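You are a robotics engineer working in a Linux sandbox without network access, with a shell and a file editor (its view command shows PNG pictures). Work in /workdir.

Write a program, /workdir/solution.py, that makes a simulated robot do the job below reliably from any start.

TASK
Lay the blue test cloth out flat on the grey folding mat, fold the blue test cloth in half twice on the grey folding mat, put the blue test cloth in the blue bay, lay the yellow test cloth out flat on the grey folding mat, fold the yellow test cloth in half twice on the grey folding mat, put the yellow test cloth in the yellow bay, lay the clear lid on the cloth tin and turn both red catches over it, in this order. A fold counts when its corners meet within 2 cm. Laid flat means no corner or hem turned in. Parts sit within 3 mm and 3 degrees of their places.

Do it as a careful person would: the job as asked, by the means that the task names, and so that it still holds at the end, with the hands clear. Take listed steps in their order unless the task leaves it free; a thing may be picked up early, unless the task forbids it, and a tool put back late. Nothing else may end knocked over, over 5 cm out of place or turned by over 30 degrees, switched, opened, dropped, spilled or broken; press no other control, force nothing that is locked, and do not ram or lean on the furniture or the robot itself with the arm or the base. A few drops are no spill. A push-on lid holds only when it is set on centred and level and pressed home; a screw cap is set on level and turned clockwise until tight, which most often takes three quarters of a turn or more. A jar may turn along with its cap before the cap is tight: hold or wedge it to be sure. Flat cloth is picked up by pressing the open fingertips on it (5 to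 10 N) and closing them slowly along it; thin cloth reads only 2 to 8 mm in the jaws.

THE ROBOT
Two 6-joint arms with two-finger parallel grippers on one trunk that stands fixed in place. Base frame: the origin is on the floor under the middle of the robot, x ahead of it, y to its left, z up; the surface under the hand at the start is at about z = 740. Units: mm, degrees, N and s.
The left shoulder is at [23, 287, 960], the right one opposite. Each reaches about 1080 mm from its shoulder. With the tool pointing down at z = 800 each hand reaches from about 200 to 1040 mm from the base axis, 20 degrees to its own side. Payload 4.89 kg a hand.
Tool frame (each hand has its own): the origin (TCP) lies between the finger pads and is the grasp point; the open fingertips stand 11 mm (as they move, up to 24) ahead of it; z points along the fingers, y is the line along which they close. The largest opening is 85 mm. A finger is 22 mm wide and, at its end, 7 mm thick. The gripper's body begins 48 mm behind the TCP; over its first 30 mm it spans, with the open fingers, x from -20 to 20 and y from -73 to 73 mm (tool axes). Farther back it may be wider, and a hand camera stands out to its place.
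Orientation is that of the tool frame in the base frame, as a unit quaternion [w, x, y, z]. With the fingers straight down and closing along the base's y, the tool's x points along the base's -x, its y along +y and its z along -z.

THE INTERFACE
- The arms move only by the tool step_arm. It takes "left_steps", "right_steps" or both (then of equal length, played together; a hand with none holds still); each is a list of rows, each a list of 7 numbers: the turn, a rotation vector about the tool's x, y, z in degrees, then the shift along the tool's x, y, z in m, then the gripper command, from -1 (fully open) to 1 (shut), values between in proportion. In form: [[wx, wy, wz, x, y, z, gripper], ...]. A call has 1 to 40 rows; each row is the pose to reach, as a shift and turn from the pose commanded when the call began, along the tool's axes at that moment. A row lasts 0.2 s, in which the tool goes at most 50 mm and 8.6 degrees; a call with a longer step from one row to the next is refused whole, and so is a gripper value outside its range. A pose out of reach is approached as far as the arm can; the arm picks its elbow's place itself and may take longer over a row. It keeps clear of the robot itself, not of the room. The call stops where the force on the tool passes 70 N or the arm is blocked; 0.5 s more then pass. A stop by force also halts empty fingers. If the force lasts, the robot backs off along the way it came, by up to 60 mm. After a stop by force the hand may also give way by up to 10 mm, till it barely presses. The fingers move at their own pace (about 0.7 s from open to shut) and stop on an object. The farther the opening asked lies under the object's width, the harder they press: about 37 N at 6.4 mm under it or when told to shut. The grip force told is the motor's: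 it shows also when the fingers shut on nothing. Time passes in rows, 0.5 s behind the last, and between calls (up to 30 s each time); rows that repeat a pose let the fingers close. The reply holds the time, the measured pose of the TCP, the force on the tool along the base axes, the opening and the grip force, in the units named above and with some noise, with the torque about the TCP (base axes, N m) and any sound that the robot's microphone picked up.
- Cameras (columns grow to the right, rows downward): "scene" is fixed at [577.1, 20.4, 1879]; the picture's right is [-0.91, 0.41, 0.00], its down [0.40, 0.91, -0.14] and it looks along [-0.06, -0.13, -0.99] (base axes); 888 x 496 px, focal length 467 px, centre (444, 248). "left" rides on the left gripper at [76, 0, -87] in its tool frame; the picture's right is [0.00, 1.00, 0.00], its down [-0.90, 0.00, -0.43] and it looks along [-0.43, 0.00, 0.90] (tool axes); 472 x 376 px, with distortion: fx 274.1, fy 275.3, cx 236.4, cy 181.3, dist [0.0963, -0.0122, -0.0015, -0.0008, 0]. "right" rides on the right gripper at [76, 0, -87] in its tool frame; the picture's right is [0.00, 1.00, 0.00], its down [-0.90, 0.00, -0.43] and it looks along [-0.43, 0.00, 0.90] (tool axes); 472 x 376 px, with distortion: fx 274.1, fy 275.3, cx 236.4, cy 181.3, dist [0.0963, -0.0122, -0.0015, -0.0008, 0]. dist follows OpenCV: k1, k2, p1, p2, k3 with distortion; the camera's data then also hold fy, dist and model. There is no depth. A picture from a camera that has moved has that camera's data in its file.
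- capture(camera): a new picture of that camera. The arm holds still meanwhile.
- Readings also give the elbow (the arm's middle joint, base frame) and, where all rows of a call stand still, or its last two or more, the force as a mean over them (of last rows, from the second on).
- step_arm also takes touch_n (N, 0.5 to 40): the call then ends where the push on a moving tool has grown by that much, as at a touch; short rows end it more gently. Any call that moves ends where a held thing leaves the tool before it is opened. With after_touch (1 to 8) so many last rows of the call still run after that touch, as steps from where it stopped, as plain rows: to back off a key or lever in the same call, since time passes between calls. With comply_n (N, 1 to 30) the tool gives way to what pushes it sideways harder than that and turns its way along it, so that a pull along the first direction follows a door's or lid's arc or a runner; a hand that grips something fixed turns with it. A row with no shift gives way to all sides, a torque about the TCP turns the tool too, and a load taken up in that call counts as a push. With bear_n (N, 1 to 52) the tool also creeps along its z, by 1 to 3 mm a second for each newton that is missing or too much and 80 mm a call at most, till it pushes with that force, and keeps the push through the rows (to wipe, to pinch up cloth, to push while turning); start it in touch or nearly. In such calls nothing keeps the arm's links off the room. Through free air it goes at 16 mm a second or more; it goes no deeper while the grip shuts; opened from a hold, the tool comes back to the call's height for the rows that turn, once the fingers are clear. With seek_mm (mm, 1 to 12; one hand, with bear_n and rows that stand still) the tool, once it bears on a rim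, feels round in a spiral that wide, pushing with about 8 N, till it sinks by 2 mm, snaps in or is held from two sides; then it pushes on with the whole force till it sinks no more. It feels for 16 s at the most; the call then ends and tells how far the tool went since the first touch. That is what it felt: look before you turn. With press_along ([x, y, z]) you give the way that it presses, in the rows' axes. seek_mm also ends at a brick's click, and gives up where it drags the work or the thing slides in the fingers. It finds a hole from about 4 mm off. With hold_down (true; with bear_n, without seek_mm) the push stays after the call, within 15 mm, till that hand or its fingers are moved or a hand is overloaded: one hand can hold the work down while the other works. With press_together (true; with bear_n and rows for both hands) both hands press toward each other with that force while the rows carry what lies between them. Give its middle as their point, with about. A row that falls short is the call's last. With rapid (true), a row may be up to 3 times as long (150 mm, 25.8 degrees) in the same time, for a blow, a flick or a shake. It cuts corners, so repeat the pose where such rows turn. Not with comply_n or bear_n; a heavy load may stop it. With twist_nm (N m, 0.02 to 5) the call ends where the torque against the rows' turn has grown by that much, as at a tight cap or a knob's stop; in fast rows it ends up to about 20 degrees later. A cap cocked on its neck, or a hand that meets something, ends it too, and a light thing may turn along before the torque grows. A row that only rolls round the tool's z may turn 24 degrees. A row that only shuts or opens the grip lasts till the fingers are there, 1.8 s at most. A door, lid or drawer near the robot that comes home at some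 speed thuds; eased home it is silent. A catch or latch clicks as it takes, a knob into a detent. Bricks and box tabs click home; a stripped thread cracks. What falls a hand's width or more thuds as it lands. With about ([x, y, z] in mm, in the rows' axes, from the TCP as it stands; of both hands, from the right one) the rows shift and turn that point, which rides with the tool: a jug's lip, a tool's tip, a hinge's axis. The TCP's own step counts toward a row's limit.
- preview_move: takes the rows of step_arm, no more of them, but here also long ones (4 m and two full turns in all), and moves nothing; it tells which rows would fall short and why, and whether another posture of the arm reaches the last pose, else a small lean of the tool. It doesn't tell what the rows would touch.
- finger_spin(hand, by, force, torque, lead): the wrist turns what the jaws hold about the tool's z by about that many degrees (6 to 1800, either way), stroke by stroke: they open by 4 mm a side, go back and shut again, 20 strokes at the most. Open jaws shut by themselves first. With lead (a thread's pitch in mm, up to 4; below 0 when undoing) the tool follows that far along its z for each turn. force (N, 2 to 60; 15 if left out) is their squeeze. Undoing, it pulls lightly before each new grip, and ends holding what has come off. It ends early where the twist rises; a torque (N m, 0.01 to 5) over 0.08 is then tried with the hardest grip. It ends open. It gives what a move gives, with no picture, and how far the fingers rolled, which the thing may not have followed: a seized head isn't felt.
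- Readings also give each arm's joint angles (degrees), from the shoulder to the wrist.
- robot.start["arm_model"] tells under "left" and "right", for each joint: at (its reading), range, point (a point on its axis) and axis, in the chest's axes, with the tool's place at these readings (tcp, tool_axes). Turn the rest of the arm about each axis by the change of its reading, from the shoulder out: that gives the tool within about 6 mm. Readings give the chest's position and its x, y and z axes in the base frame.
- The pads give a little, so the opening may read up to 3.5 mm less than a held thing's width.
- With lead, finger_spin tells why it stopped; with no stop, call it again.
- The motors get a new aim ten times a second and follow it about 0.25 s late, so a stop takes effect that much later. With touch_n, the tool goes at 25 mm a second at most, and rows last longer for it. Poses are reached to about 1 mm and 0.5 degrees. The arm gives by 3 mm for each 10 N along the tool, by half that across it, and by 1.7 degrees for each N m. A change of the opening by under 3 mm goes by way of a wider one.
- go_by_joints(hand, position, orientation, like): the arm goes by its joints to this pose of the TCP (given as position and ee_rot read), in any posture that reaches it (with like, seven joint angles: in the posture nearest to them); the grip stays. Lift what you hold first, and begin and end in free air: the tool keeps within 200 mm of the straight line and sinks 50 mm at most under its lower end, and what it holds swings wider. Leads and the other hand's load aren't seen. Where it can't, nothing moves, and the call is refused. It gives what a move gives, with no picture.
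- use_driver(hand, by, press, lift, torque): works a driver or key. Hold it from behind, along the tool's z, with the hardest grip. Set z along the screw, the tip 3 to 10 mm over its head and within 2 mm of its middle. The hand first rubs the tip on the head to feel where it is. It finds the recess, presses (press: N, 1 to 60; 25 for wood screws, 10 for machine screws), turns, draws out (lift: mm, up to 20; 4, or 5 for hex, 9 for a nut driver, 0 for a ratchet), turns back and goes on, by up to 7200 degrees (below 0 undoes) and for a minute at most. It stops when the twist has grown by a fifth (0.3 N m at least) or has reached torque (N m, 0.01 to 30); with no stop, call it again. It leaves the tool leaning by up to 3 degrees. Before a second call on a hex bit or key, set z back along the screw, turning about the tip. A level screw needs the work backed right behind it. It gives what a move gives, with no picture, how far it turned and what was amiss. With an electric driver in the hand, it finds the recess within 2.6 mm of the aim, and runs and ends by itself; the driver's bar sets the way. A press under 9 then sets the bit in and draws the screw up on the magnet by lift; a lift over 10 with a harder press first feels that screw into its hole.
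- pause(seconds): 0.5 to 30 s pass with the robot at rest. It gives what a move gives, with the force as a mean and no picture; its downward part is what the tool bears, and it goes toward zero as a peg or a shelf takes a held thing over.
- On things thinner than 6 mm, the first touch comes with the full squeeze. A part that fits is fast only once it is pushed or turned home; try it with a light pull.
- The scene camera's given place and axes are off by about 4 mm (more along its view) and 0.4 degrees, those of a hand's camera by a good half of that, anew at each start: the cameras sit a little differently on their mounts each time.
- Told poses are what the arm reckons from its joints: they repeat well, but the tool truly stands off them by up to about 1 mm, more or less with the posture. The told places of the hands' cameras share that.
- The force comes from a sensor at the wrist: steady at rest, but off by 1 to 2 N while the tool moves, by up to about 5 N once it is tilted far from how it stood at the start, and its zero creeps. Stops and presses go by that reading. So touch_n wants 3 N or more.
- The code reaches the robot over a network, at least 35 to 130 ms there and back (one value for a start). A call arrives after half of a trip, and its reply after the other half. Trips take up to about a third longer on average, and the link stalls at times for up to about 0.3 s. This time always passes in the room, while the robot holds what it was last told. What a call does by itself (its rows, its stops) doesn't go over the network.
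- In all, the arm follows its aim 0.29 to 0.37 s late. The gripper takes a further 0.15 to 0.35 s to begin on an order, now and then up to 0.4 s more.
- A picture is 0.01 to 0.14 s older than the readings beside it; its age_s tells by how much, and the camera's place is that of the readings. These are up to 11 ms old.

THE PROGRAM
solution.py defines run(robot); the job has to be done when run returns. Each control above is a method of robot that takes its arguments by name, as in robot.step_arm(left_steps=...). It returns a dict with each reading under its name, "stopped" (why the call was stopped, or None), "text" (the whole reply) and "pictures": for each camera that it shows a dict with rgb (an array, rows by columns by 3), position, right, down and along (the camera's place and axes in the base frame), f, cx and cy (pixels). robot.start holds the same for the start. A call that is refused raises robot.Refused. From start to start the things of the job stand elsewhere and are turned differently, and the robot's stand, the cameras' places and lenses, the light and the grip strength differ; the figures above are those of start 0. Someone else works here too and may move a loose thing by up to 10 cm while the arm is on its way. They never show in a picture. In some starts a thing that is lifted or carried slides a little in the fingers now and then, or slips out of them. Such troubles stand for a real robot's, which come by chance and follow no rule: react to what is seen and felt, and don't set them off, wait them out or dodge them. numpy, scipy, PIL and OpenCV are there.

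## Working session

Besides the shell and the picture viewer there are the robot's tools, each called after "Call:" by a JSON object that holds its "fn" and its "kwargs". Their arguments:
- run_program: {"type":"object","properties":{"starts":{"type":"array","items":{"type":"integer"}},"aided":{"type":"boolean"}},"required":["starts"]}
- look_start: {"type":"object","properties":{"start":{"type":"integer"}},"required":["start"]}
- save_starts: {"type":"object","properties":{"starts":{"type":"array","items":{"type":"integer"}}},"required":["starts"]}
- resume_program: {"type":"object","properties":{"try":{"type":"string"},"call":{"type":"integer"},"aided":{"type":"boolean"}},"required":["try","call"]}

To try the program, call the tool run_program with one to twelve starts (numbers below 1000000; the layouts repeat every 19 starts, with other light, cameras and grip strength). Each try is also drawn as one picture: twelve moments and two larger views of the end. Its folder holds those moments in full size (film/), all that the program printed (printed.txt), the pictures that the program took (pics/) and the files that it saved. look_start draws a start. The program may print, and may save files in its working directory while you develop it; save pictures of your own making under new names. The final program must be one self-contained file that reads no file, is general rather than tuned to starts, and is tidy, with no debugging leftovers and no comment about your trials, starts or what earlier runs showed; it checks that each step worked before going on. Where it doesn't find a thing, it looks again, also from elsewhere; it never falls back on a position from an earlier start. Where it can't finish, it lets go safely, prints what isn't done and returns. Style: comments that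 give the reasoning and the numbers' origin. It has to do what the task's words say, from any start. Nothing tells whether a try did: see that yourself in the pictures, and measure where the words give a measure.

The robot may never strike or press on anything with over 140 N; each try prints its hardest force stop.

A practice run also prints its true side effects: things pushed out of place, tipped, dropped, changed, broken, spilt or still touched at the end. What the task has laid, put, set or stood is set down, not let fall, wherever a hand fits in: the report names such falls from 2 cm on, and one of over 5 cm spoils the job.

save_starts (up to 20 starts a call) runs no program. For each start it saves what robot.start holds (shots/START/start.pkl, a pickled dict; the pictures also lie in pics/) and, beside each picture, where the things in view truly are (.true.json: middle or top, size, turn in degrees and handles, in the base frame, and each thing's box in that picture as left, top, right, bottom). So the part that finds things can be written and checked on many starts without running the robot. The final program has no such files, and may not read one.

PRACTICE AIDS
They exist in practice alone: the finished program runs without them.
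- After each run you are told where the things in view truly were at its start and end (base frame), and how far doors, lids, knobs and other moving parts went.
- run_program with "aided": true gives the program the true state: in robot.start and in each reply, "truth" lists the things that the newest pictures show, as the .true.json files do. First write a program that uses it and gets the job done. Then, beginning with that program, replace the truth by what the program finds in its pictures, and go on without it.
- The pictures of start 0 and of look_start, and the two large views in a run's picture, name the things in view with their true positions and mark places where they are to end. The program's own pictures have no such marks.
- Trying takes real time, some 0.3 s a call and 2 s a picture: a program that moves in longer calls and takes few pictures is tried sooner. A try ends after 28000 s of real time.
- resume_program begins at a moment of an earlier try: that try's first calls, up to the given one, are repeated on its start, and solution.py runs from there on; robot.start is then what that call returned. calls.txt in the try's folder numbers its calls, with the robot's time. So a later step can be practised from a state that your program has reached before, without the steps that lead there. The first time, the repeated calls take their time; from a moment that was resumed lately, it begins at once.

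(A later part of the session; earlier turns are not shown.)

```bash
cd /workdir/dev; ls -la; cat mk.sh; cat z_log.py; cat p1_base.py
```

```text
total 288
drwxr-xr-x 3 agent agent  4096 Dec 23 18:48 .
drwxr-xr-x 7 agent agent  4096 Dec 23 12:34 ..
-rw-r--r-- 1 agent agent   773 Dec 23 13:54 after.py
-rw-r--r-- 1 agent agent   549 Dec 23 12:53 allcaps.py
-rw-r--r-- 1 agent agent   311 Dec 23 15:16 allv.py
-rw-r--r-- 1 agent agent  4167 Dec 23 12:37 base0.py
-rw-r--r-- 1 agent agent   868 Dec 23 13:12 col.py
-rw-r--r-- 1 agent agent   935 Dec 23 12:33 e1.py
-rw-r--r-- 1 agent agent   306 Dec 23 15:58 e10.py
-rw-r--r-- 1 agent agent  1208 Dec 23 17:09 e11.py
-rw-r--r-- 1 agent agent   755 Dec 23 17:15 e12.py
-rw-r--r-- 1 agent agent   249 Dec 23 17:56 e13.py
-rw-r--r-- 1 agent agent  1234 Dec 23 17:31 e14.py
-rw-r--r-- 1 agent agent   810 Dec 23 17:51 e15.py
-rw-r--r-- 1 agent agent  1137 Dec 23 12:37 e2.py
-rw-r--r-- 1 agent agent  1810 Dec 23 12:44 e3.py
-rw-r--r-- 1 agent agent  1106 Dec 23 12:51 e4.py
-rw-r--r-- 1 agent agent  2490 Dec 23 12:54 e5.py
-rw-r--r-- 1 agent agent   491 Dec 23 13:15 e6.py
-rw-r--r-- 1 agent agent  1373 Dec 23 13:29 e7.py
-rw-r--r-- 1 agent agent  3448 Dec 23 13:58 e8.py
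-rw-r--r-- 1 agent agent  2017 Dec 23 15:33 e9.py
-rw-r--r-- 1 agent agent   808 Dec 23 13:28 g.py
-rw-r--r-- 1 agent agent  1177 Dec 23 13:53 g2.py
-rw-r--r-- 1 agent agent  1633 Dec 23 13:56 g3.py
-rw-r--r-- 1 agent agent   386 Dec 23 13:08 heaps.py
-rwxr-xr-x 1 agent agent   136 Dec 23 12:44 mk.sh
-rw-r--r-- 1 agent agent 10239 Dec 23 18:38 p1_base.py
-rw-r--r-- 1 agent agent 13511 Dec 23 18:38 p2_see.py
-rw-r--r-- 1 agent agent 12419 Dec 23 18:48 p3_bench.py
-rw-r--r-- 1 agent agent  1105 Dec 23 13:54 peek.py
-rw-r--r-- 1 agent agent   708 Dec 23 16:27 raw.py
-rw-r--r-- 1 agent agent   207 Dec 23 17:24 rep.sh
-rw-r--r-- 1 agent agent  1217 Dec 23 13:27 seq.py
-rw-r--r-- 1 agent agent  1188 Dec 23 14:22 seq2.py
-rw-r--r-- 1 agent agent   555 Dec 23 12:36 show.py
-rw-r--r-- 1 agent agent   528 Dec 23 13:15 t1.py
-rw-r--r-- 1 agent agent   346 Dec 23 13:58 t2.py
-rw-r--r-- 1 agent agent   474 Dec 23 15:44 t3.py
-rw-r--r-- 1 agent agent   822 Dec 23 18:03 t4.py
-rw-r--r-- 1 agent agent   779 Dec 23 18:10 t5.py
-rw-r--r-- 1 agent agent  1206 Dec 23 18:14 t6.py
-rw-r--r-- 1 agent agent   292 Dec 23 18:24 t7.py
-rw-r--r-- 1 agent agent  1116 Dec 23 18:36 t8.py
-rw-r--r-- 1 agent agent   724 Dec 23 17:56 two.py
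-rw-r--r-- 1 agent agent  2738 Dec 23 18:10 u.py
drwxr-xr-x 2 agent agent  4096 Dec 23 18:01 v
-rw-r--r-- 1 agent agent 13689 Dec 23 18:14 x10.py
-rw-r--r-- 1 agent agent  2484 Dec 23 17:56 x13.py
-rw-r--r-- 1 agent agent  7351 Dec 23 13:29 x6.py
-rw-r--r-- 1 agent agent  9593 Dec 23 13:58 x8.py
-rw-r--r-- 1 agent agent  5543 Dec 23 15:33 x9.py
-rw-r--r-- 1 agent agent  1403 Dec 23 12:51 x_common.py
-rw-r--r-- 1 agent agent  3332 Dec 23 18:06 y1.py
-rw-r--r-- 1 agent agent   493 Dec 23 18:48 y2.py
-rw-r--r-- 1 agent agent  2260 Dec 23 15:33 z_log.py
#!/bin/bash
cd /workdir/dev; cat "$@" z_log.py > ../solution.py; python3 -c "import ast;ast.parse(open('../solution.py').read())"; date


# ---- development wrapper ----
import json as _json, time as _time, sys as _sys, traceback as _tb
TRUTH = {}
_LOG = None
def dbg(*a):
    _LOG.write(' '.join(str(np.round(x, 1).tolist()) if isinstance(x, (np.ndarray, float, np.floating)) else str(x) for x in a) + '\n'); _LOG.flush()
class _Spy:
    def __init__(s, robot):
        s._r = robot; s.start = robot.start; s.Refused = robot.Refused; s.n = 0; s.t0 = _time.time(); s.pics = []
        s._truth(robot.start)
    def _truth(s, rep):
        t = rep.get('truth') or []
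        t = t['things'] if isinstance(t, dict) else t
        for o in t: TRUTH[o['name']] = o
        return t
    def __getattr__(s, name):
        f = getattr(s._r, name)
        def call(**kw):
            rep = f(**kw); s.n += 1
            t = s._truth(rep)
            opt = {k: v for k, v in kw.items() if not k.endswith('_steps')}
            hs = [h for h in ('left', 'right') if h + '_steps' in kw]
            n = len(kw[hs[0] + '_steps']) if hs else ''
            line = f"[{s.n} {_time.time()-s.t0:.0f}s t={rep.get('time_s')}] {name} {n} {opt or ''}"
            for h in hs: line += f" {h[0]}:{rep[h+'_position']} F{rep[h+'_ft_force']} T{rep[h+'_ft_torque'][:2]} g{rep[h+'_finger_gap']}/{rep[h+'_gripper_force']}"
            if rep.get('stopped'): line += ' STOP ' + rep['stopped'][:70]
            for l in rep.get('text', '').split('\n'):
                if l and not l.startswith(('left_', 'right_', 'time_s', 'chest', 'stops so', 'stopped in', 'left joints', 'right joints', 'truth')) and name != 'capture': line += ' | ' + l[:200]
            dbg(line)
            if name == 'capture':
                import pickle
                p = dict(rep['pictures'][kw['camera']]); p['png'] = cv2.imencode('.png', p.pop('rgb'))[1]
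                with open('caps.pkl', 'ab') as fh:
                    pickle.dump(dict(n=s.n, camera=kw['camera'], pic=p, truth={o['name']: o for o in t}, state={k: v for k, v in rep.items() if k not in ('pictures', 'truth', 'text')}), fh)
            return rep
        return call
_run = run
def run(robot):
    global _LOG
    _LOG = open('log.txt', 'w')
    try:
        _run(_Spy(robot))
    except Exception:
        dbg(_tb.format_exc()); print('EXC', _tb.format_exc()[-200:])
import cv2
import numpy as np
from scipy import ndimage, optimize
from scipy.spatial.transform import Rotation

HANDS = ("left", "right")
SIDE = {"left": 1.0, "right": -1.0}          # sign of y on the hand's own side
OTHER = {"left": "right", "right": "left"}
TABLE_Z = 740.0
MAT_Z = 742.0
UP = np.array([0.0, 0.0, 1.0])


class Trouble(Exception):
    """A step did not work."""


def vec(*values):
    return np.array(values, float)


def at(xy, z):
    return vec(xy[0], xy[1], z)


def norm(v):
    return float(np.linalg.norm(v))


def unit(v):
    return np.asarray(v, float) / max(norm(v), 1e-9)


def heading(v):
    return float(np.degrees(np.arctan2(v[1], v[0])))


def way(degrees):
    return vec(np.cos(np.radians(degrees)), np.sin(np.radians(degrees)))


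def left_of(v):
    return vec(-v[1], v[0])


def wrap(degrees, period=360.0):
    return (degrees + period / 2) % period - period / 2


def turn(axis, degrees):
    return Rotation.from_rotvec(unit(axis) * degrees, degrees=True).as_matrix()


def down(yaw=0.0, lean=None):
    """Tool axes with the fingers down, closing across the heading `yaw`.

    `lean` is a level vector: the fingertips swing that way by its length in degrees.
    """
    axes = turn(UP, yaw) @ np.diag([-1.0, 1.0, -1.0])
    if lean is not None and norm(lean) > 0:
        axes = turn(vec(lean[1], -lean[0], 0), norm(lean)) @ axes
    return axes


def attitude(hand, place, axes):
    """The yaw and lean that give these axes. The yaw is taken on the turn that the wrist can make there.

    The last joint swings 175 degrees either way from the arm's own heading; the arm's plane passes
    through its base axis at (60, 420) and 133 mm beside the tool (arm_model).
    """
    lean = unit(axes[:2, 2]) * np.degrees(np.arccos(np.clip(-axes[2, 2], -1, 1)))
    x = down(0, lean).T @ axes[:, 0]
    reach = place[:2] - vec(60, 420 * SIDE[hand])
    middle = heading(reach) + SIDE[hand] * np.degrees(np.arcsin(133 / max(norm(reach), 200)))
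    return middle + wrap(heading((x[0], -x[1])) - middle), lean


def tip_length(gap):
    """How far the fingertips stand ahead of the TCP: 24 mm shut and 11 mm open, on a 57 mm link."""
    return 24.8 - 57.15 * (1 - np.sqrt(1 - (gap / 114.3 - 0.1) ** 2))


def tips(place, axes, gap, step=None):
    """The way point that puts the fingertips, not the TCP, at this place."""
    return place - axes[:, 2] * tip_length(gap), axes, gap, step


def eye(place, height, yaw=0.0, lean=-10.0):
    """The way point from which a hand's camera, `height` above a place, has it in the part that no finger hides.

    The camera rides at (76, 0, -87) on the tool, and that part's middle lies 16 degrees off the tool's axis.
    """
    axes = down(yaw, way(yaw) * lean)
    ray = down(yaw, way(yaw) * (lean + 16))[:, 2]
    return place + ray * height / ray[2] - axes @ vec(76, 0, -87), axes, 85


class Picture:
    """A camera's picture with its geometry."""

    def __init__(self, data, mount=np.zeros(6)):
        """`mount` corrects the told place (mm) and axes (degrees), both along the camera's own axes."""
        self.data = data
        self.rgb = np.ascontiguousarray(data["rgb"])
        told = np.array([data["right"], data["down"], data["along"]], float)
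        self.position = np.array(data["position"], float) + mount[:3] @ told
        self.axes = Rotation.from_rotvec(mount[3:], degrees=True).as_matrix() @ told
        self.matrix = np.array([[data["f"], 0, data["cx"]], [0, data.get("fy", data["f"]), data["cy"]], [0, 0, 1]])
        self.dist = np.array(data.get("dist", [0] * 5), float)

    def project(self, points):
        local = (np.asarray(points, float) - self.position) @ self.axes.T
        depth = np.maximum(local[..., 2], 1e-3)
        x, y = np.clip(local[..., 0] / depth, -2, 2), np.clip(local[..., 1] / depth, -2, 2)
        k1, k2, p1, p2, k3 = self.dist
        r2 = x * x + y * y
        gain = 1 + r2 * (k1 + r2 * (k2 + r2 * k3))
        u = x * gain + 2 * p1 * x * y + p2 * (r2 + 2 * x * x)
        v = y * gain + 2 * p2 * x * y + p1 * (r2 + 2 * y * y)
        return np.stack([u, v], -1) * np.diag(self.matrix)[:2] + self.matrix[:2, 2]

    def on_plane(self, pixels, z):
        """The level places of the points at height z that these pixels show."""
        pixels = np.asarray(pixels, float)
        flat = cv2.undistortPoints(pixels.reshape(-1, 1, 2), self.matrix, self.dist).reshape(-1, 2)
        rays = np.c_[flat, np.ones(len(flat))] @ self.axes
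        places = self.position[:2] + rays[:, :2] * ((z - self.position[2]) / rays[:, 2:])
        return places.reshape(pixels.shape)


class Arms:
    """Absolute moves of one or both hands, on top of step_arm's relative rows."""

    def __init__(self, robot):
        self.robot = robot
        self.state = dict(robot.start)
        self.order = {h: 0.0 if self.gap(h) < 10 else min(85.0, round(self.gap(h))) for h in HANDS}
        self.aim = {h: None for h in HANDS}
        self.mount = {camera: np.zeros(6) for camera in (*HANDS, "scene")}

    def note(self, reply):
        self.state.update(reply)
        return reply

    def pos(self, hand):
        return np.array(self.state[hand + "_position"], float)

    def rot(self, hand):
        w, x, y, z = self.state[hand + "_ee_rot"]
        return Rotation.from_quat([x, y, z, w]).as_matrix()

    def gap(self, hand):
        return self.state[hand + "_finger_gap"]

    def force(self, hand):
        return np.array(self.state[hand + "_ft_force"], float)

    def look(self, camera):
        return Picture(self.note(self.robot.capture(camera=camera))["pictures"][camera], self.mount[camera])

    def origin(self, hand, pressed):
        """The pose that rows count from. A hand that presses stands off its aim, so the aim is used then."""
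        return self.aim[hand] if pressed and self.aim[hand] else (self.pos(hand), self.rot(hand))

    def play(self, poses, pressed=False, **options):
        """Run absolute poses (place, axes, gap), one a row; False if the call ended early."""
        for first in range(0, len(next(iter(poses.values()))), 40):
            rows = {}
            for hand, chunk in poses.items():
                place, axes = self.origin(hand, pressed)
                rows[hand + "_steps"] = [
                    [*Rotation.from_matrix(axes.T @ r).as_rotvec(degrees=True), *(axes.T @ (p - place) / 1000), 1 - g / 42.5]
                    for p, r, g in chunk[first:first + 40]]
            reply = self.note(self.robot.step_arm(**rows, **options))
            ends = {hand: chunk[first:first + 40][-1] for hand, chunk in poses.items()}
            done = not reply["stopped"] and all(norm(self.pos(h) - end[0]) < 10 for h, end in ends.items())
            for hand, end in ends.items():
                self.order[hand], self.aim[hand] = end[2], end[:2] if done else None
            if not done:
                return False
        return True

    def move(self, paths, step=45.0, pressed=False, **options):
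        """Take the hands together through way points (place, axes, gap, mm a row); None keeps a value."""
        now = {h: (*self.origin(h, pressed), self.order[h]) for h in paths}
        poses = {h: [] for h in paths}
        for index in range(max(len(path) for path in paths.values())):
            legs, count = {}, 1
            for hand, path in paths.items():
                point = (tuple(path[index]) if index < len(path) else ()) + (None,) * 4
                goal = tuple(old if new is None else new for old, new in zip(now[hand], point))
                ends = [np.r_[place, np.hstack(attitude(hand, place, axes))] for place, axes, _ in (now[hand], goal)]
                leg = ends[1] - ends[0]
                # A row may hold 50 mm and 8.6 degrees.
                count = max(count, int(np.ceil(norm(leg[:3]) / (point[3] or step))), int(np.ceil((abs(leg[3]) + norm(leg[4:])) / 8.3)))
                legs[hand] = goal, ends
            for hand, (goal, ends) in legs.items():
                poses[hand] += [(row[:3], down(row[3], row[4:]), goal[2]) for row in np.linspace(*ends, count + 1)[1:]]
                now[hand] = goal
        return self.play(poses, pressed, **options)

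    def go(self, hand, place=None, axes=None, gap=None, **options):
        return self.move({hand: [(place, axes, gap)]}, **options)

    def view(self, hand, pose, **others):
        """Go to a pose and look. A picture may be 0.14 s older than its pose, so the hand first comes to rest."""
        self.move({hand: [pose, (), ()], **{other: [point] for other, point in others.items()}})
        return self.look(hand)

    def strain(self, hand, path):
        """Degrees by which a path comes too near the stretched elbow or the wrist's end stop; 0 if it is easy."""
        model = self.robot.start["arm_model"][hand]
        points, axes, known = (np.array(model[key], float) for key in ("point", "axis", "at"))
        joints = np.array(self.state[hand + "_joint angles"], float)
        worst = 0.0
        for place, goal, *_ in path:
            # Newton steps from the last posture follow the same branch as the moving arm.
            for _ in range(25):
                rot, shift, columns = np.eye(3), np.array(self.state["chest position"], float), []
                for point, axis, step in zip(points, axes, Rotation.from_rotvec(axes * (joints - known)[:, None], degrees=True).as_matrix()):
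                    columns.append((rot @ point + shift, rot @ axis))
                    rot, shift = rot @ step, shift + rot @ (point - step @ point)
                tcp = rot @ model["tcp"] + shift
                error = np.r_[(place - tcp) / 300, Rotation.from_matrix(goal @ (rot @ np.transpose(model["tool_axes"])).T).as_rotvec()]
                if norm(error) < 0.005:
                    break
                through, about = np.array(columns).transpose(1, 0, 2)
                jacobian = np.c_[np.cross(about, tcp - through) / 300, about].T
                change = jacobian.T @ np.linalg.solve(jacobian @ jacobian.T + 0.002 * np.eye(6), error)
                joints += np.degrees(change) * min(1.0, 0.6 / norm(change))
            worst = max(worst, 18 - joints[3], abs(joints[6]) - 167, 300 * norm(error) - 2)
        return worst
```

```bash
cd /workdir/dev; cat p2_see.py
```

```text
# Sizes and heights of the things, in mm, as measured in the hand cameras' pictures and by touch.
MAT_SIZE = (366, 476)
RIM_SIZE, RIM_Z = (350, 170), 744.0          # the grey rim under the lid's plate; it sinks into the tin
HANDLE = (60, 18)
SEATED_HANDLE_Z = 802.0                      # the handle's mid-height with the lid on the tin
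KNOB_SPAN, KNOB_Z = 384.0, 804.0
KNOB_OFFSET = 3.0                            # a knob's middle lies off its pivot, toward its tongue


class Plan:
    """A picture redrawn as seen from above on the level plane z: columns run along x, rows along y."""

    def __init__(self, picture, centre, half, z=MAT_Z, mm=1.0, grey=(1.0, 1.0, 1.0)):
        self.origin, self.mm = np.asarray(centre[:2], float) - half, mm
        x, y = np.meshgrid(*[self.origin[i] + np.arange(0, 2 * half[i], mm) for i in (0, 1)])
        pixels = picture.project(np.stack([x, y, np.full_like(x, z)], -1)).astype(np.float32)
        height, width = picture.rgb.shape[:2]
        self.seen = np.all((pixels >= 1) & (pixels <= (width - 2, height - 2)), -1)
        # A hand camera's open fingers fill the lower corners of its picture and its palm the lower rim.
        across, low = np.moveaxis((pixels - picture.matrix[:2, 2]) / picture.matrix[0, 0], -1, 0)
        self.seen &= (low < 0.62) & ((np.abs(across) < 0.32) | (low < 0.10 + 0.65 * np.maximum(0, np.abs(across) - 0.47)))
        rgb = cv2.GaussianBlur(picture.rgb.astype(np.float32), (0, 0), 0.6) * (np.mean(grey) / np.float32(grey))
        self.rgb = cv2.remap(rgb.astype(np.float32), pixels[..., 0], pixels[..., 1], cv2.INTER_LINEAR)
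        self.xy = np.stack([x, y], -1)
        # Log ratios against green do not change with shade; the offset calms the noise in the dark.
        logs = np.log(self.rgb + 6)
        self.red, self.blue = logs[..., 0] - logs[..., 1], logs[..., 2] - logs[..., 1]
        self.light = logs.mean(-1)

    def places(self, pixels):
        return self.origin + np.asarray(pixels, float) * self.mm

    def sample(self, image, places):
        pixels = (np.asarray(places, float) - self.origin) / self.mm
        return ndimage.map_coordinates(image.astype(np.float32), [pixels[..., 1], pixels[..., 0]], order=1)

    def dark_lines(self, width):
        """How much darker each place is than what lies on both sides of it, within that many mm."""
        light = np.where(self.seen, self.light, 0).astype(np.float32)
        return cv2.morphologyEx(light, cv2.MORPH_BLACKHAT, disc(width / self.mm)) * self.seen

    def cloth_colour(self, colour):
        """About 1 on that cloth and 0 or less on mat and wood.

        Against grey, (red, blue) is (-0.3, 0.35) on the blue cloth, (0.16, -0.75) on the yellow one
        and (0.2, -0.33) on wood.
        """
        if colour == "blue":
            return (self.blue - self.red) / 0.7
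        return (-self.blue - 1.5 * self.red) / 0.5


def blobs(mask, least):
    """The connected parts of a mask with at least that many pixels, largest first."""
    count, labels, stats, _ = cv2.connectedComponentsWithStats(mask.astype(np.uint8))
    order = sorted(range(1, count), key=lambda i: -stats[i, cv2.CC_STAT_AREA])
    return [labels == i for i in order if stats[i, cv2.CC_STAT_AREA] >= least]


def disc(size):
    return cv2.getStructuringElement(cv2.MORPH_ELLIPSE, (int(size) | 1,) * 2)


def tidy(mask, close, open_):
    mask = cv2.morphologyEx(mask.astype(np.uint8), cv2.MORPH_OPEN, disc(open_))
    return ndimage.binary_fill_holes(cv2.morphologyEx(mask, cv2.MORPH_CLOSE, disc(close)))


def cross(a, b):
    return a[..., 0] * b[..., 1] - a[..., 1] * b[..., 0]


class Box:
    """A level rectangle: its centre, the heading of its length, and its length and width."""

    def __init__(self, centre, yaw, size):
        self.centre, self.yaw, self.size = np.asarray(centre, float), float(yaw), np.asarray(size, float)

    def normals(self, sides):
        return way(self.yaw + 90 * sides).T

    def corners(self):
        return cv2.boxPoints((tuple(self.centre), tuple(self.size), self.yaw)).astype(float)

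    def misfit(self, places, sides):
        return ((places - self.centre) * self.normals(sides)).sum(1) - self.size[sides % 2] / 2

    def trace(self, plan, image, reach, least, order):
        """Places within `reach` of the sides where the image (order 0) or its outward slope (order 1) peaks."""
        sides = np.repeat(np.arange(4), 30)
        normals = self.normals(sides)
        along = np.tile(np.linspace(-0.46, 0.46, 30), 4) * self.size[1 - sides % 2]
        feet = self.centre + normals * self.size[sides % 2, None] / 2 + self.normals(sides + 1) * along[:, None]
        lines = feet[:, None] + normals[:, None] * np.arange(-reach, reach, 0.25)[:, None]
        profiles = ndimage.gaussian_filter1d(plan.sample(image, lines), 6, axis=1, order=order) * 4 ** order
        good = (profiles.max(1) > least) & (plan.sample(plan.seen, lines).min(1) > 0.9)
        return lines[np.arange(len(lines)), profiles.argmax(1)][good], sides[good]

    def fitted(self, places, sides):
        """The rectangle that fits the traced places best, and how many of each side's agree with it.

        A camera's scale may be off by a percent or two, so the size may give that much.
        """
        def box(values):
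            return Box(values[:2], values[2], self.size * (1 + values[3] / 100))

        best = box(optimize.least_squares(lambda v: np.r_[box(v).misfit(places, sides), v[3]],
                                          [*self.centre, self.yaw, 0], loss="soft_l1").x)
        return best, np.bincount(sides[np.abs(best.misfit(places, sides)) < 3], minlength=4)


def best_box(plan, image, size, rings, yaws):
    """Where a pattern of nested rectangles (growth in mm, weight) matches a plan's image best."""
    half = int(np.hypot(*size) / 2 / plan.mm) + 6
    best = -np.inf, None
    for yaw in yaws:
        pattern = np.zeros((2 * half + 1,) * 2, np.float32)
        for growth, weight in rings:
            ring = Box((half, half), yaw, (np.asarray(size) + growth) / plan.mm).corners()
            cv2.polylines(pattern, [np.int32(ring * 16)], True, weight, shift=4)
        score = cv2.filter2D(image.astype(np.float32), -1, pattern / np.abs(pattern).sum(), borderType=cv2.BORDER_CONSTANT)
        _, most, _, pixel = cv2.minMaxLoc(score)
        if most > best[0]:
            best = most, Box(plan.places(pixel), yaw, size)
    return best[1]


def mat_edges(picture, mat):
    """Places on the mat's edges near this guess: outward, grey gives way to wood there."""
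    plan = Plan(picture, mat.centre, mat.size / 2 + 40)
    return mat.trace(plan, plan.red - plan.blue, 12, 0.02, 1)


def find_mat(picture):
    plan = Plan(picture, picture.position, vec(480, 480), mm=3)
    # Clipping keeps the strong colours of the cloths and the tin's frames from outweighing the wood.
    wood = plan.red - plan.blue
    wood = np.clip(wood - np.median(wood[plan.seen]), -0.5, 0.5) * plan.seen
    guess = best_box(plan, wood, MAT_SIZE, ((8, 1), (-8, -1)), np.arange(-6, 6.1, 1.5))
    mat, support = guess.fitted(*mat_edges(picture, guess))
    return mat if np.sort(support)[1] >= 12 else None


def find_lid(picture, centre, half):
    """The lid on the table, by its rim: the clear plate hardly shows, and the handle may shine like the mat."""
    plan = Plan(picture, centre, half, z=RIM_Z, mm=2)
    lines = cv2.GaussianBlur(np.minimum(plan.dark_lines(14), 0.2), (0, 0), 1.2)
    guess = best_box(plan, lines, RIM_SIZE, ((0, 2), (-24, -1), (24, -1)), np.arange(-90, 90, 2.0))
    plan = Plan(picture, guess.centre, vec(220, 220), z=RIM_Z)
    lid, support = guess.fitted(*guess.trace(plan, plan.dark_lines(14), 8, 0.03, 0))
    return lid if np.sort(support)[1] >= 10 and support.sum() >= 60 else None


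def block(plan, picture, mask, z, height):
    """Centre, heading, length and width of the upright block at mid-height z that has this silhouette."""
    places = plan.xy[mask]
    centre = places.mean(0)
    # Seen from the side, the block's height smears the silhouette along the line of sight.
    smear = (centre - picture.position[:2]) / (picture.position[2] - z) * height
    spreads, axes = np.linalg.eigh(np.cov(places.T) - np.outer(smear, smear) / 12)
    return Box(centre, wrap(heading(axes[:, 1]), 180), np.sqrt(12 * np.abs(spreads[::-1])))


class Catch:
    """A catch as its knob shows it. Open, the tongue points to the mat; `sense` is the way that it turns to shut."""

    def __init__(self, knob, sense, tin_yaw):
        self.sense = sense
        self.angle = wrap(sense * (knob.yaw - tin_yaw - 90) - 45, 180) + 45
        self.pivot = knob.centre - KNOB_OFFSET * way(tin_yaw + 90 + sense * self.angle)


def find_catches(picture, grey):
    """The front and the back catch, or None."""
    plan = Plan(picture, picture.position, vec(420, 420), z=KNOB_Z, grey=grey)
    # Against grey the knobs have a red ratio near 1; wood and yellow stay under 0.3.
    knobs = [block(plan, picture, mask, KNOB_Z, 16) for mask in blobs((plan.red > 0.5) & plan.seen, 120)[:4]]
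    for front in knobs:
        for back in knobs:
            span = back.centre - front.centre
            if span[0] > 0 and abs(norm(span) - KNOB_SPAN) < 15:
                return Catch(front, -1, heading(span)), Catch(back, 1, heading(span))
    return None


def find_handles(picture):
    """Black bars of the size of the lid's handle, placed as if the lid lay on the tin."""
    plan = Plan(picture, picture.position[:2] - vec(0, 160), vec(300, 230), z=SEATED_HANDLE_Z, mm=1.0)
    bars = [block(plan, picture, mask, SEATED_HANDLE_Z, 26) for mask in blobs(tidy(plan.dark_lines(45) > 0.5, 9, 3), 500)]
    return [bar for bar in bars if 45 < bar.size[0] < 72 and bar.size[1] < 36]


def locate_handle(first, second):
    """The middle of the handle in space and its heading, from two pictures; None if they show none."""
    for one in find_handles(first):
        for two in find_handles(second):
            rays = [at(bar.centre, SEATED_HANDLE_Z) - seen.position for bar, seen in ((one, first), (two, second))]
            lengths = np.linalg.lstsq(np.c_[rays[0], -rays[1]], second.position - first.position, rcond=None)[0]
            ends = [seen.position + length * ray for seen, length, ray in zip((first, second), lengths, rays)]
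            if norm(ends[0] - ends[1]) < 5 and 752 < ends[0][2] < 845:
                return (ends[0] + ends[1]) / 2, one.yaw + wrap(two.yaw - one.yaw, 180) / 2
    return None


class Corner:
    """A jutting point of an outline: its tip, the way into the cloth, its angle and its two straight edges."""

    def __init__(self, index, tip, inward, angle, edges):
        self.index, self.tip, self.inward, self.angle, self.edges = index, tip, inward, angle, edges


class Outline:
    """The rim of a cloth as seen from above, counterclockwise, a point every 2 mm."""

    def __init__(self, plan, mask):
        pixels = max(cv2.findContours(mask.astype(np.uint8), cv2.RETR_EXTERNAL, cv2.CHAIN_APPROX_NONE)[0], key=len)[:, 0]
        points = ndimage.gaussian_filter1d(plan.places(pixels), 2.0, axis=0, mode="wrap")
        if cross(points, np.roll(points, -1, 0)).sum() < 0:
            points = points[::-1]
        ring = np.vstack([points, points[:1]])
        along = np.r_[0, np.cumsum(np.linalg.norm(np.diff(ring, axis=0), axis=1))]
        self.points = np.stack([np.interp(np.arange(0, along[-1], 2.0), along, ring[:, i]) for i in (0, 1)], -1)
        self.area = mask.sum() * plan.mm ** 2
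        self.centre = plan.xy[mask].mean(0)
        self.whole = bool(plan.seen[ndimage.binary_dilation(mask, iterations=3)].all()
                          and not (mask[[0, -1]].any() or mask[:, [0, -1]].any()))
        self.corners = self.find_corners()

    def arc(self, first, last):
        return self.points[np.arange(first, last + np.sign(last - first), np.sign(last - first)) % len(self.points)]

    def angles(self, span):
        ahead, behind = (np.roll(self.points, -k, 0) - self.points for k in (span, -span))
        return np.degrees(np.arctan2(cross(ahead, behind), (ahead * behind).sum(1))) % 360

    def straight(self, index, sense):
        """How far the rim runs from a corner, one way, before it bends by more than 3 mm."""
        length = 0.0
        for count in range(8, len(self.points) // 2, 2):
            arc = self.arc(index + 3 * sense, index + count * sense)
            if np.abs(cross(arc - arc[0], unit(arc[-1] - arc[0]))).max() > 3 + 0.015 * count:
                break
            length = norm(arc[-1] - self.points[index])
        return length

    def find_corners(self):
        sharp = 0.6 * self.angles(8) + 0.4 * self.angles(16)
        corners = []
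        for index in np.flatnonzero((sharp == ndimage.minimum_filter1d(sharp, 21, mode="wrap")) & (sharp < 150)):
            ways = [unit(np.diff(self.arc(index + 3 * s, index + 15 * s)[[0, -1]], axis=0)[0]) for s in (1, -1)]
            angle = (heading(ways[1]) - heading(ways[0])) % 360
            corners.append(Corner(index, self.points[index], way(heading(ways[0]) + angle / 2), angle,
                                  [self.straight(index, s) for s in (1, -1)]))
        return corners


def find_cloth(plan, colour, allowed=True):
    """The outline of the largest patch of that colour, or None."""
    found = blobs(tidy((plan.cloth_colour(colour) > 0.45) & plan.seen & allowed, 9, 3), 5000 / plan.mm ** 2)
    return Outline(plan, found[0]) if found else None
```

```bash
cd /workdir/dev; cat p3_bench.py; cat y2.py
```

```text
# The side wall stands 158 mm from the tin's middle and the right forearm's end 165 mm to that side of
# an upright tool, so over the tin the fingertips lean toward the wall, which swings the arm away from it.
TIN_LEAN = 9.0
LID_GRIP_Z = 774.0          # the TCP for a lid on the mat: the fingertips then stay 3 mm over its plate
WALL_Z = 787.0              # the top of the tin's walls
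LID_HIGH_Z = LID_GRIP_Z + 80   # the rim then passes 10 mm over the knobs
SEAT_RISE = 39.5            # from the mat to the lid's seat; caught on a wall it stands 3 to 8 mm higher


def lid_axes(hand, yaw):
    """The tool's axes for holding a lid whose length has this heading."""
    return down(yaw) if hand == "left" else down(yaw - 90, way(yaw - 90) * TIN_LEAN)


class Bench:
    """The mat, the tin, its lid and its catches."""

    def __init__(self, arms):
        self.arms = arms
        self.mat = None
        self.grey = None

    def parked(self, hand):
        """Beside the mat, where the hand casts no shadow on it and clears the cabinet and the wall."""
        return at(self.mat + (vec(-120, 340) if hand == "left" else vec(-60, -280)), 1020), down(), None

    def survey(self):
        """Find the mat, and on its edges the error of the right camera's mount (about 2 mm and 0.2 degrees)."""
        arms = self.arms
        for spot in ((500, -120), (620, -120), (400, -120), (500, 30), (500, -250)):
            mat = find_mat(arms.view("right", eye(at(spot, MAT_Z), 460), left=(vec(460, 330, 1080), down(), 85)))
            if mat:
                break
        else:
            raise Trouble("the mat is not in sight")
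        # A mount's error turns with the hand and grows with its height, while the mat stays put.
        views = []
        for offset, height, yaw, lean in (((0, 0), 460, 0, -10), ((0, -40), 460, -90, -5), ((0, -160), 300, -90, TIN_LEAN)):
            picture = arms.view("right", eye(at(mat.centre + offset, MAT_Z), height, yaw, lean))
            places, sides = mat_edges(picture, mat)
            views.append((picture, picture.project(np.c_[places, np.full(len(places), MAT_Z)]), sides))

        def misfits(values):
            box, mount = Box(values[:2], values[2], np.add(MAT_SIZE, values[3])), values[4:]
            edges = [box.misfit(Picture(seen.data, mount).on_plane(pixels, MAT_Z), sides) for seen, pixels, sides in views if len(sides)]
            return np.r_[np.concatenate(edges), values[3] / 1.5, mount[:3] / 1.5, mount[3:] / 0.15]

        values = optimize.least_squares(misfits, np.r_[mat.centre, mat.yaw, np.zeros(7)], loss="soft_l1").x
        self.mat, arms.mount["right"] = values[:2], values[4:]
        plan = Plan(views[0][0], self.mat - vec(0, 80), vec(160, 140), mm=4)
        self.grey = np.median(plan.rgb[plan.seen], 0)

    def see_tin(self):
        """The tin, its catches and the picture. The tin is loose, so it is looked at before each use."""
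        for offset in ((45, -360), (130, -360), (-40, -360), (45, -260)):
            picture = self.arms.view("right", eye(at(self.mat + offset, 790), 300, -90, TIN_LEAN))
            catches = find_catches(picture, self.grey)
            if catches:
                front, back = (catch.pivot for catch in catches)
                return Box((front + back) / 2, heading(back - front), (358, 184)), catches, picture
        raise Trouble("the tin is not in sight")

    def see_lid(self, hand, first=None):
        """Look for the lid where it was, then beside the mat and on it."""
        spots = [self.mat + offset for offset in ((60, 320), (200, 330), (-40, 280), (0, 100), (0, -80))]
        for spot in ([] if first is None else [first]) + spots[0 if hand == "left" else 3:]:
            lid = find_lid(self.arms.view(hand, eye(at(spot, MAT_Z), 420)), spot, vec(330, 330))
            if lid:
                return lid
        raise Trouble("the lid is not in sight")

    def grip_handle(self, hand, place, yaw):
        """Grip the handle that has this heading, with the TCP at this place.

        The left hand takes it across. The right hand takes it by its ends, since then it can lean while
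        the lid stays level.
        """
        arms = self.arms
        width = HANDLE[1] if hand == "left" else HANDLE[0]
        arms.go(hand, place + 32 * UP, lid_axes(hand, yaw), min(85, width + 40))
        arms.go(hand, place, step=5, touch_n=5)
        if arms.pos(hand)[2] < place[2] + 4:
            arms.go(hand, gap=0)
            if abs(arms.gap(hand) - width) < 4:
                return True
        self.let_go(hand)
        return False

    def take_lid(self, hand, lid):
        """Pick the lid from the table, after a last look in case it was moved."""
        for _ in range(6):
            yaw = wrap(lid.yaw, 180)
            pose = eye(at(lid.centre, RIM_Z), 300, *((yaw, 0) if hand == "left" else (yaw - 90, TIN_LEAN)))
            seen = find_lid(self.arms.view(hand, pose), lid.centre, vec(280, 280)) or self.see_lid(hand, lid.centre)
            moved, lid = norm(seen.centre - lid.centre) > 15, seen
            if not moved and self.grip_handle(hand, at(lid.centre, LID_GRIP_Z), yaw + wrap(lid.yaw - yaw, 180)):
                return
        raise Trouble("the lid's handle could not be gripped")

    def set_down(self, hand, place):
        """Lower the held lid until it is borne, which is expected with the TCP at this place."""
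        if self.arms.go(hand, place + 12 * UP, step=20):
            self.arms.go(hand, place - 8 * UP, step=2.5, touch_n=5)

    def let_go(self, hand):
        self.arms.move({hand: [(None, None, 85), (self.arms.pos(hand) + 70 * UP, None, None, 25)]})

    def shift_lid(self, lid, goal):
        """The left hand lays the lid at the goal, lengthwise ahead. It carries it low, in case it slips."""
        arms = self.arms
        for _ in range(4):
            self.take_lid("left", lid)
            carry = LID_GRIP_Z + 18
            # It turns where its corners, 201 mm out, miss both the cabinet and the heaps.
            turning = at(self.mat + vec(-10, 220), carry)
            if arms.move({"left": [(at(arms.pos("left"), carry), None, None, 10), (turning, None, None, 30),
                                   (None, down()), (at(goal, carry), None, None, 30)]}):
                self.set_down("left", at(goal, LID_GRIP_Z))
            self.let_go("left")
            lid = self.see_lid("left", goal)
            if norm(lid.centre - goal) < 20 and abs(wrap(lid.yaw, 180)) < 10:
                return lid
        raise Trouble("the lid could not be moved")

    def clear_mat(self):
        """Move the lid aside if it lies on the mat."""
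        self.arms.go("right", *self.parked("right"))
        lid = self.see_lid("left")
        if lid.corners()[:, 1].min() < self.mat[1] + MAT_SIZE[1] / 2 - 3:
            self.shift_lid(lid, self.mat + vec(5, 365))
        self.arms.go("left", *self.parked("left"))

    def seat_lid(self, tin):
        """Put the lid in corner first, since its rim has only 1 mm of play.

        The tilted lid dips one corner well inside the walls and slides into the tin's corner. As it is
        levelled, the walls guide the rim like the blades of scissors, and the loose tin gives a little.
        """
        arms = self.arms
        seat = at(tin.centre + ERR, LID_GRIP_Z + SEAT_RISE)
        frame = turn(UP, tin.yaw)
        corner = frame @ vec(-178, 90, WALL_Z - seat[2])

        def pose(shift, pitch, roll, step=None):
            tilt = turn(frame[:, 1], -pitch) @ turn(frame[:, 0], -roll)
            return seat + corner + frame @ shift - tilt @ corner, tilt @ lid_axes("right", tin.yaw), None, step

        # The far end must still miss its knob, 9 mm off. Sideways, a second try allows for a slide in the fingers.
        for spare in (5, 11):
            inside, home = vec(4.5, -spare, 1.5), vec(-2.5, spare - 2, 1.5)
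            if arms.move({"right": [pose(inside + 12 * UP, 2, 3, 20), (), pose(inside, 2, 3, 4), (), pose(home, 2, 3, 3),
                                    pose(home, 2, 1.5), pose(home, 2, 0), pose(home, 1.3, 0), pose(home, 0.6, 0), pose(home, 0, 0)]}):
                arms.move({"right": [pose(home - vec(-1.5, 1, 9), 0, 0, 2)]}, touch_n=5)
            if abs(arms.gap("right") - HANDLE[0]) > 4:
                return False
            if arms.pos("right")[2] < seat[2] + 1.5:
                return True
            arms.go("right", arms.pos("right") + 14 * UP)
        self.set_down("right", seat)
        return False

    def retrieve_lid(self, goal):
        """Bring back to the mat a lid that slipped out or lies askew on the tin, at whatever height and tilt."""
        arms = self.arms
        for offset in ((45, -280), (45, -360), (20, -120), (45, -280), (45, -200)):
            found = locate_handle(*(arms.view("right", eye(at(self.mat + offset + vec(x, 0), 790), 340, -90, TIN_LEAN)) for x in (-70, 70)))
            # On the mat the handle's middle is at z = 763; 3 mm more spare the fingertips a tilted plate.
            if found and self.grip_handle("right", found[0] + (LID_GRIP_Z - 760) * UP, found[1]):
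                high = max(LID_HIGH_Z, arms.pos("right")[2] + 25)
                if arms.move({"right": [(at(arms.pos("right"), high), None, None, 15), (at(goal, high), lid_axes("right", 0), None, 35)]}):
                    self.set_down("right", at(goal, LID_GRIP_Z + 3))
                    self.let_go("right")
                    break
                self.let_go("right")
        return self.see_lid("right", goal)

    def lay_lid(self):
        """Only the left hand reaches the lid and only the right one the tin, so it changes hands on the mat."""
        arms = self.arms
        meeting = self.mat + vec(10, 0)
        arms.go("right", *self.parked("right"))
        lid = self.shift_lid(self.see_lid("left"), meeting)
        arms.go("left", *self.parked("left"))
        for _ in range(5):
            tin = self.see_tin()[0]
            self.take_lid("right", lid)
            low, beside = LID_GRIP_Z + 18, tin.centre + vec(0, 215)
            seated = arms.move({"right": [(at(arms.pos("right"), low), None, None, 10), (at(beside, low), lid_axes("right", tin.yaw), None, 30),
                                          (at(beside, LID_HIGH_Z), None, None, 25), (at(tin.centre, LID_HIGH_Z), None, None, 35)]}) and self.seat_lid(tin)
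            self.let_go("right")
            if seated:
                tin, _, picture = self.see_tin()
                dbg('HANDLE', *[bar.centre - tin.centre for bar in find_handles(picture)], np.array(TRUTH['clear tin lid']['centre']) - TRUTH['cloth tin']['centre'])
                if any(norm(bar.centre - tin.centre) < 4.5 for bar in find_handles(picture)):
                    return
            ERR[:] = 0
            lid = self.retrieve_lid(meeting)
        raise Trouble("the lid does not seat")

    def turn_catch(self, catch, tin):
        """Turn a knob in a loose fork, which does not drag the tin, until it clicks at its stop."""
        arms = self.arms

        def fork(z, angle, gap, step=None):
            return tips(at(catch.pivot, z), down(tin.yaw - 90 + catch.sense * angle, vec(0, -TIN_LEAN)), gap, step)

        clicked = False
        arms.move({"right": [fork(870, catch.angle, 26), fork(822, catch.angle, 26, 25)]})
        if arms.move({"right": [fork(799, catch.angle, 26, 5)]}, touch_n=5):
            arms.move({"right": [fork(799, catch.angle, 12), ()]})
            # The knob lags the 12 mm fork by about 8 degrees.
            for angle in (97, 102, 106):
                arms.move({"right": [fork(799, angle, 12), ()]})
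                clicked = "click" in arms.state["text"]
                if clicked:
                    break
            arms.move({"right": [fork(799, 92, 26), ()]})
        arms.go("right", arms.pos("right") + 70 * UP, step=25)
        return clicked

    def turn_catches(self):
        """A catch is shut when its knob is seen along the tin and it has clicked or been driven home twice."""
        sure = [0, 0]
        for _ in range(4):
            tin, catches, _ = self.see_tin()
            todo = [index for index, catch in enumerate(catches) if catch.angle < 78 or sure[index] < 2]
            if not todo:
                return
            for index in todo:
                sure[index] += 2 if self.turn_catch(catches[index], tin) else 1
        raise Trouble("a catch does not turn")
ERR = vec(0, 0)
def run(robot):
    global ERR
    a = Arms(robot); b = Bench(a)
    k = int(abs(a.pos('right')[0] * 10)) % 3
    ERR = [vec(0, 0), vec(0, 0), vec(-1, 2.5)][k]; print('ERR', ERR)
    b.survey(); print('mat', np.round(b.mat - TRUTH['grey folding mat']['top'][:2], 1), np.round(a.mount['right'], 2))
    
    t = b.see_tin()[0]; print('tin', np.round(t.centre - TRUTH['cloth tin']['centre'][:2], 1), round(t.yaw, 2))
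    b.lay_lid()
    a.move({h: [b.parked(h)] for h in HANDS})
```

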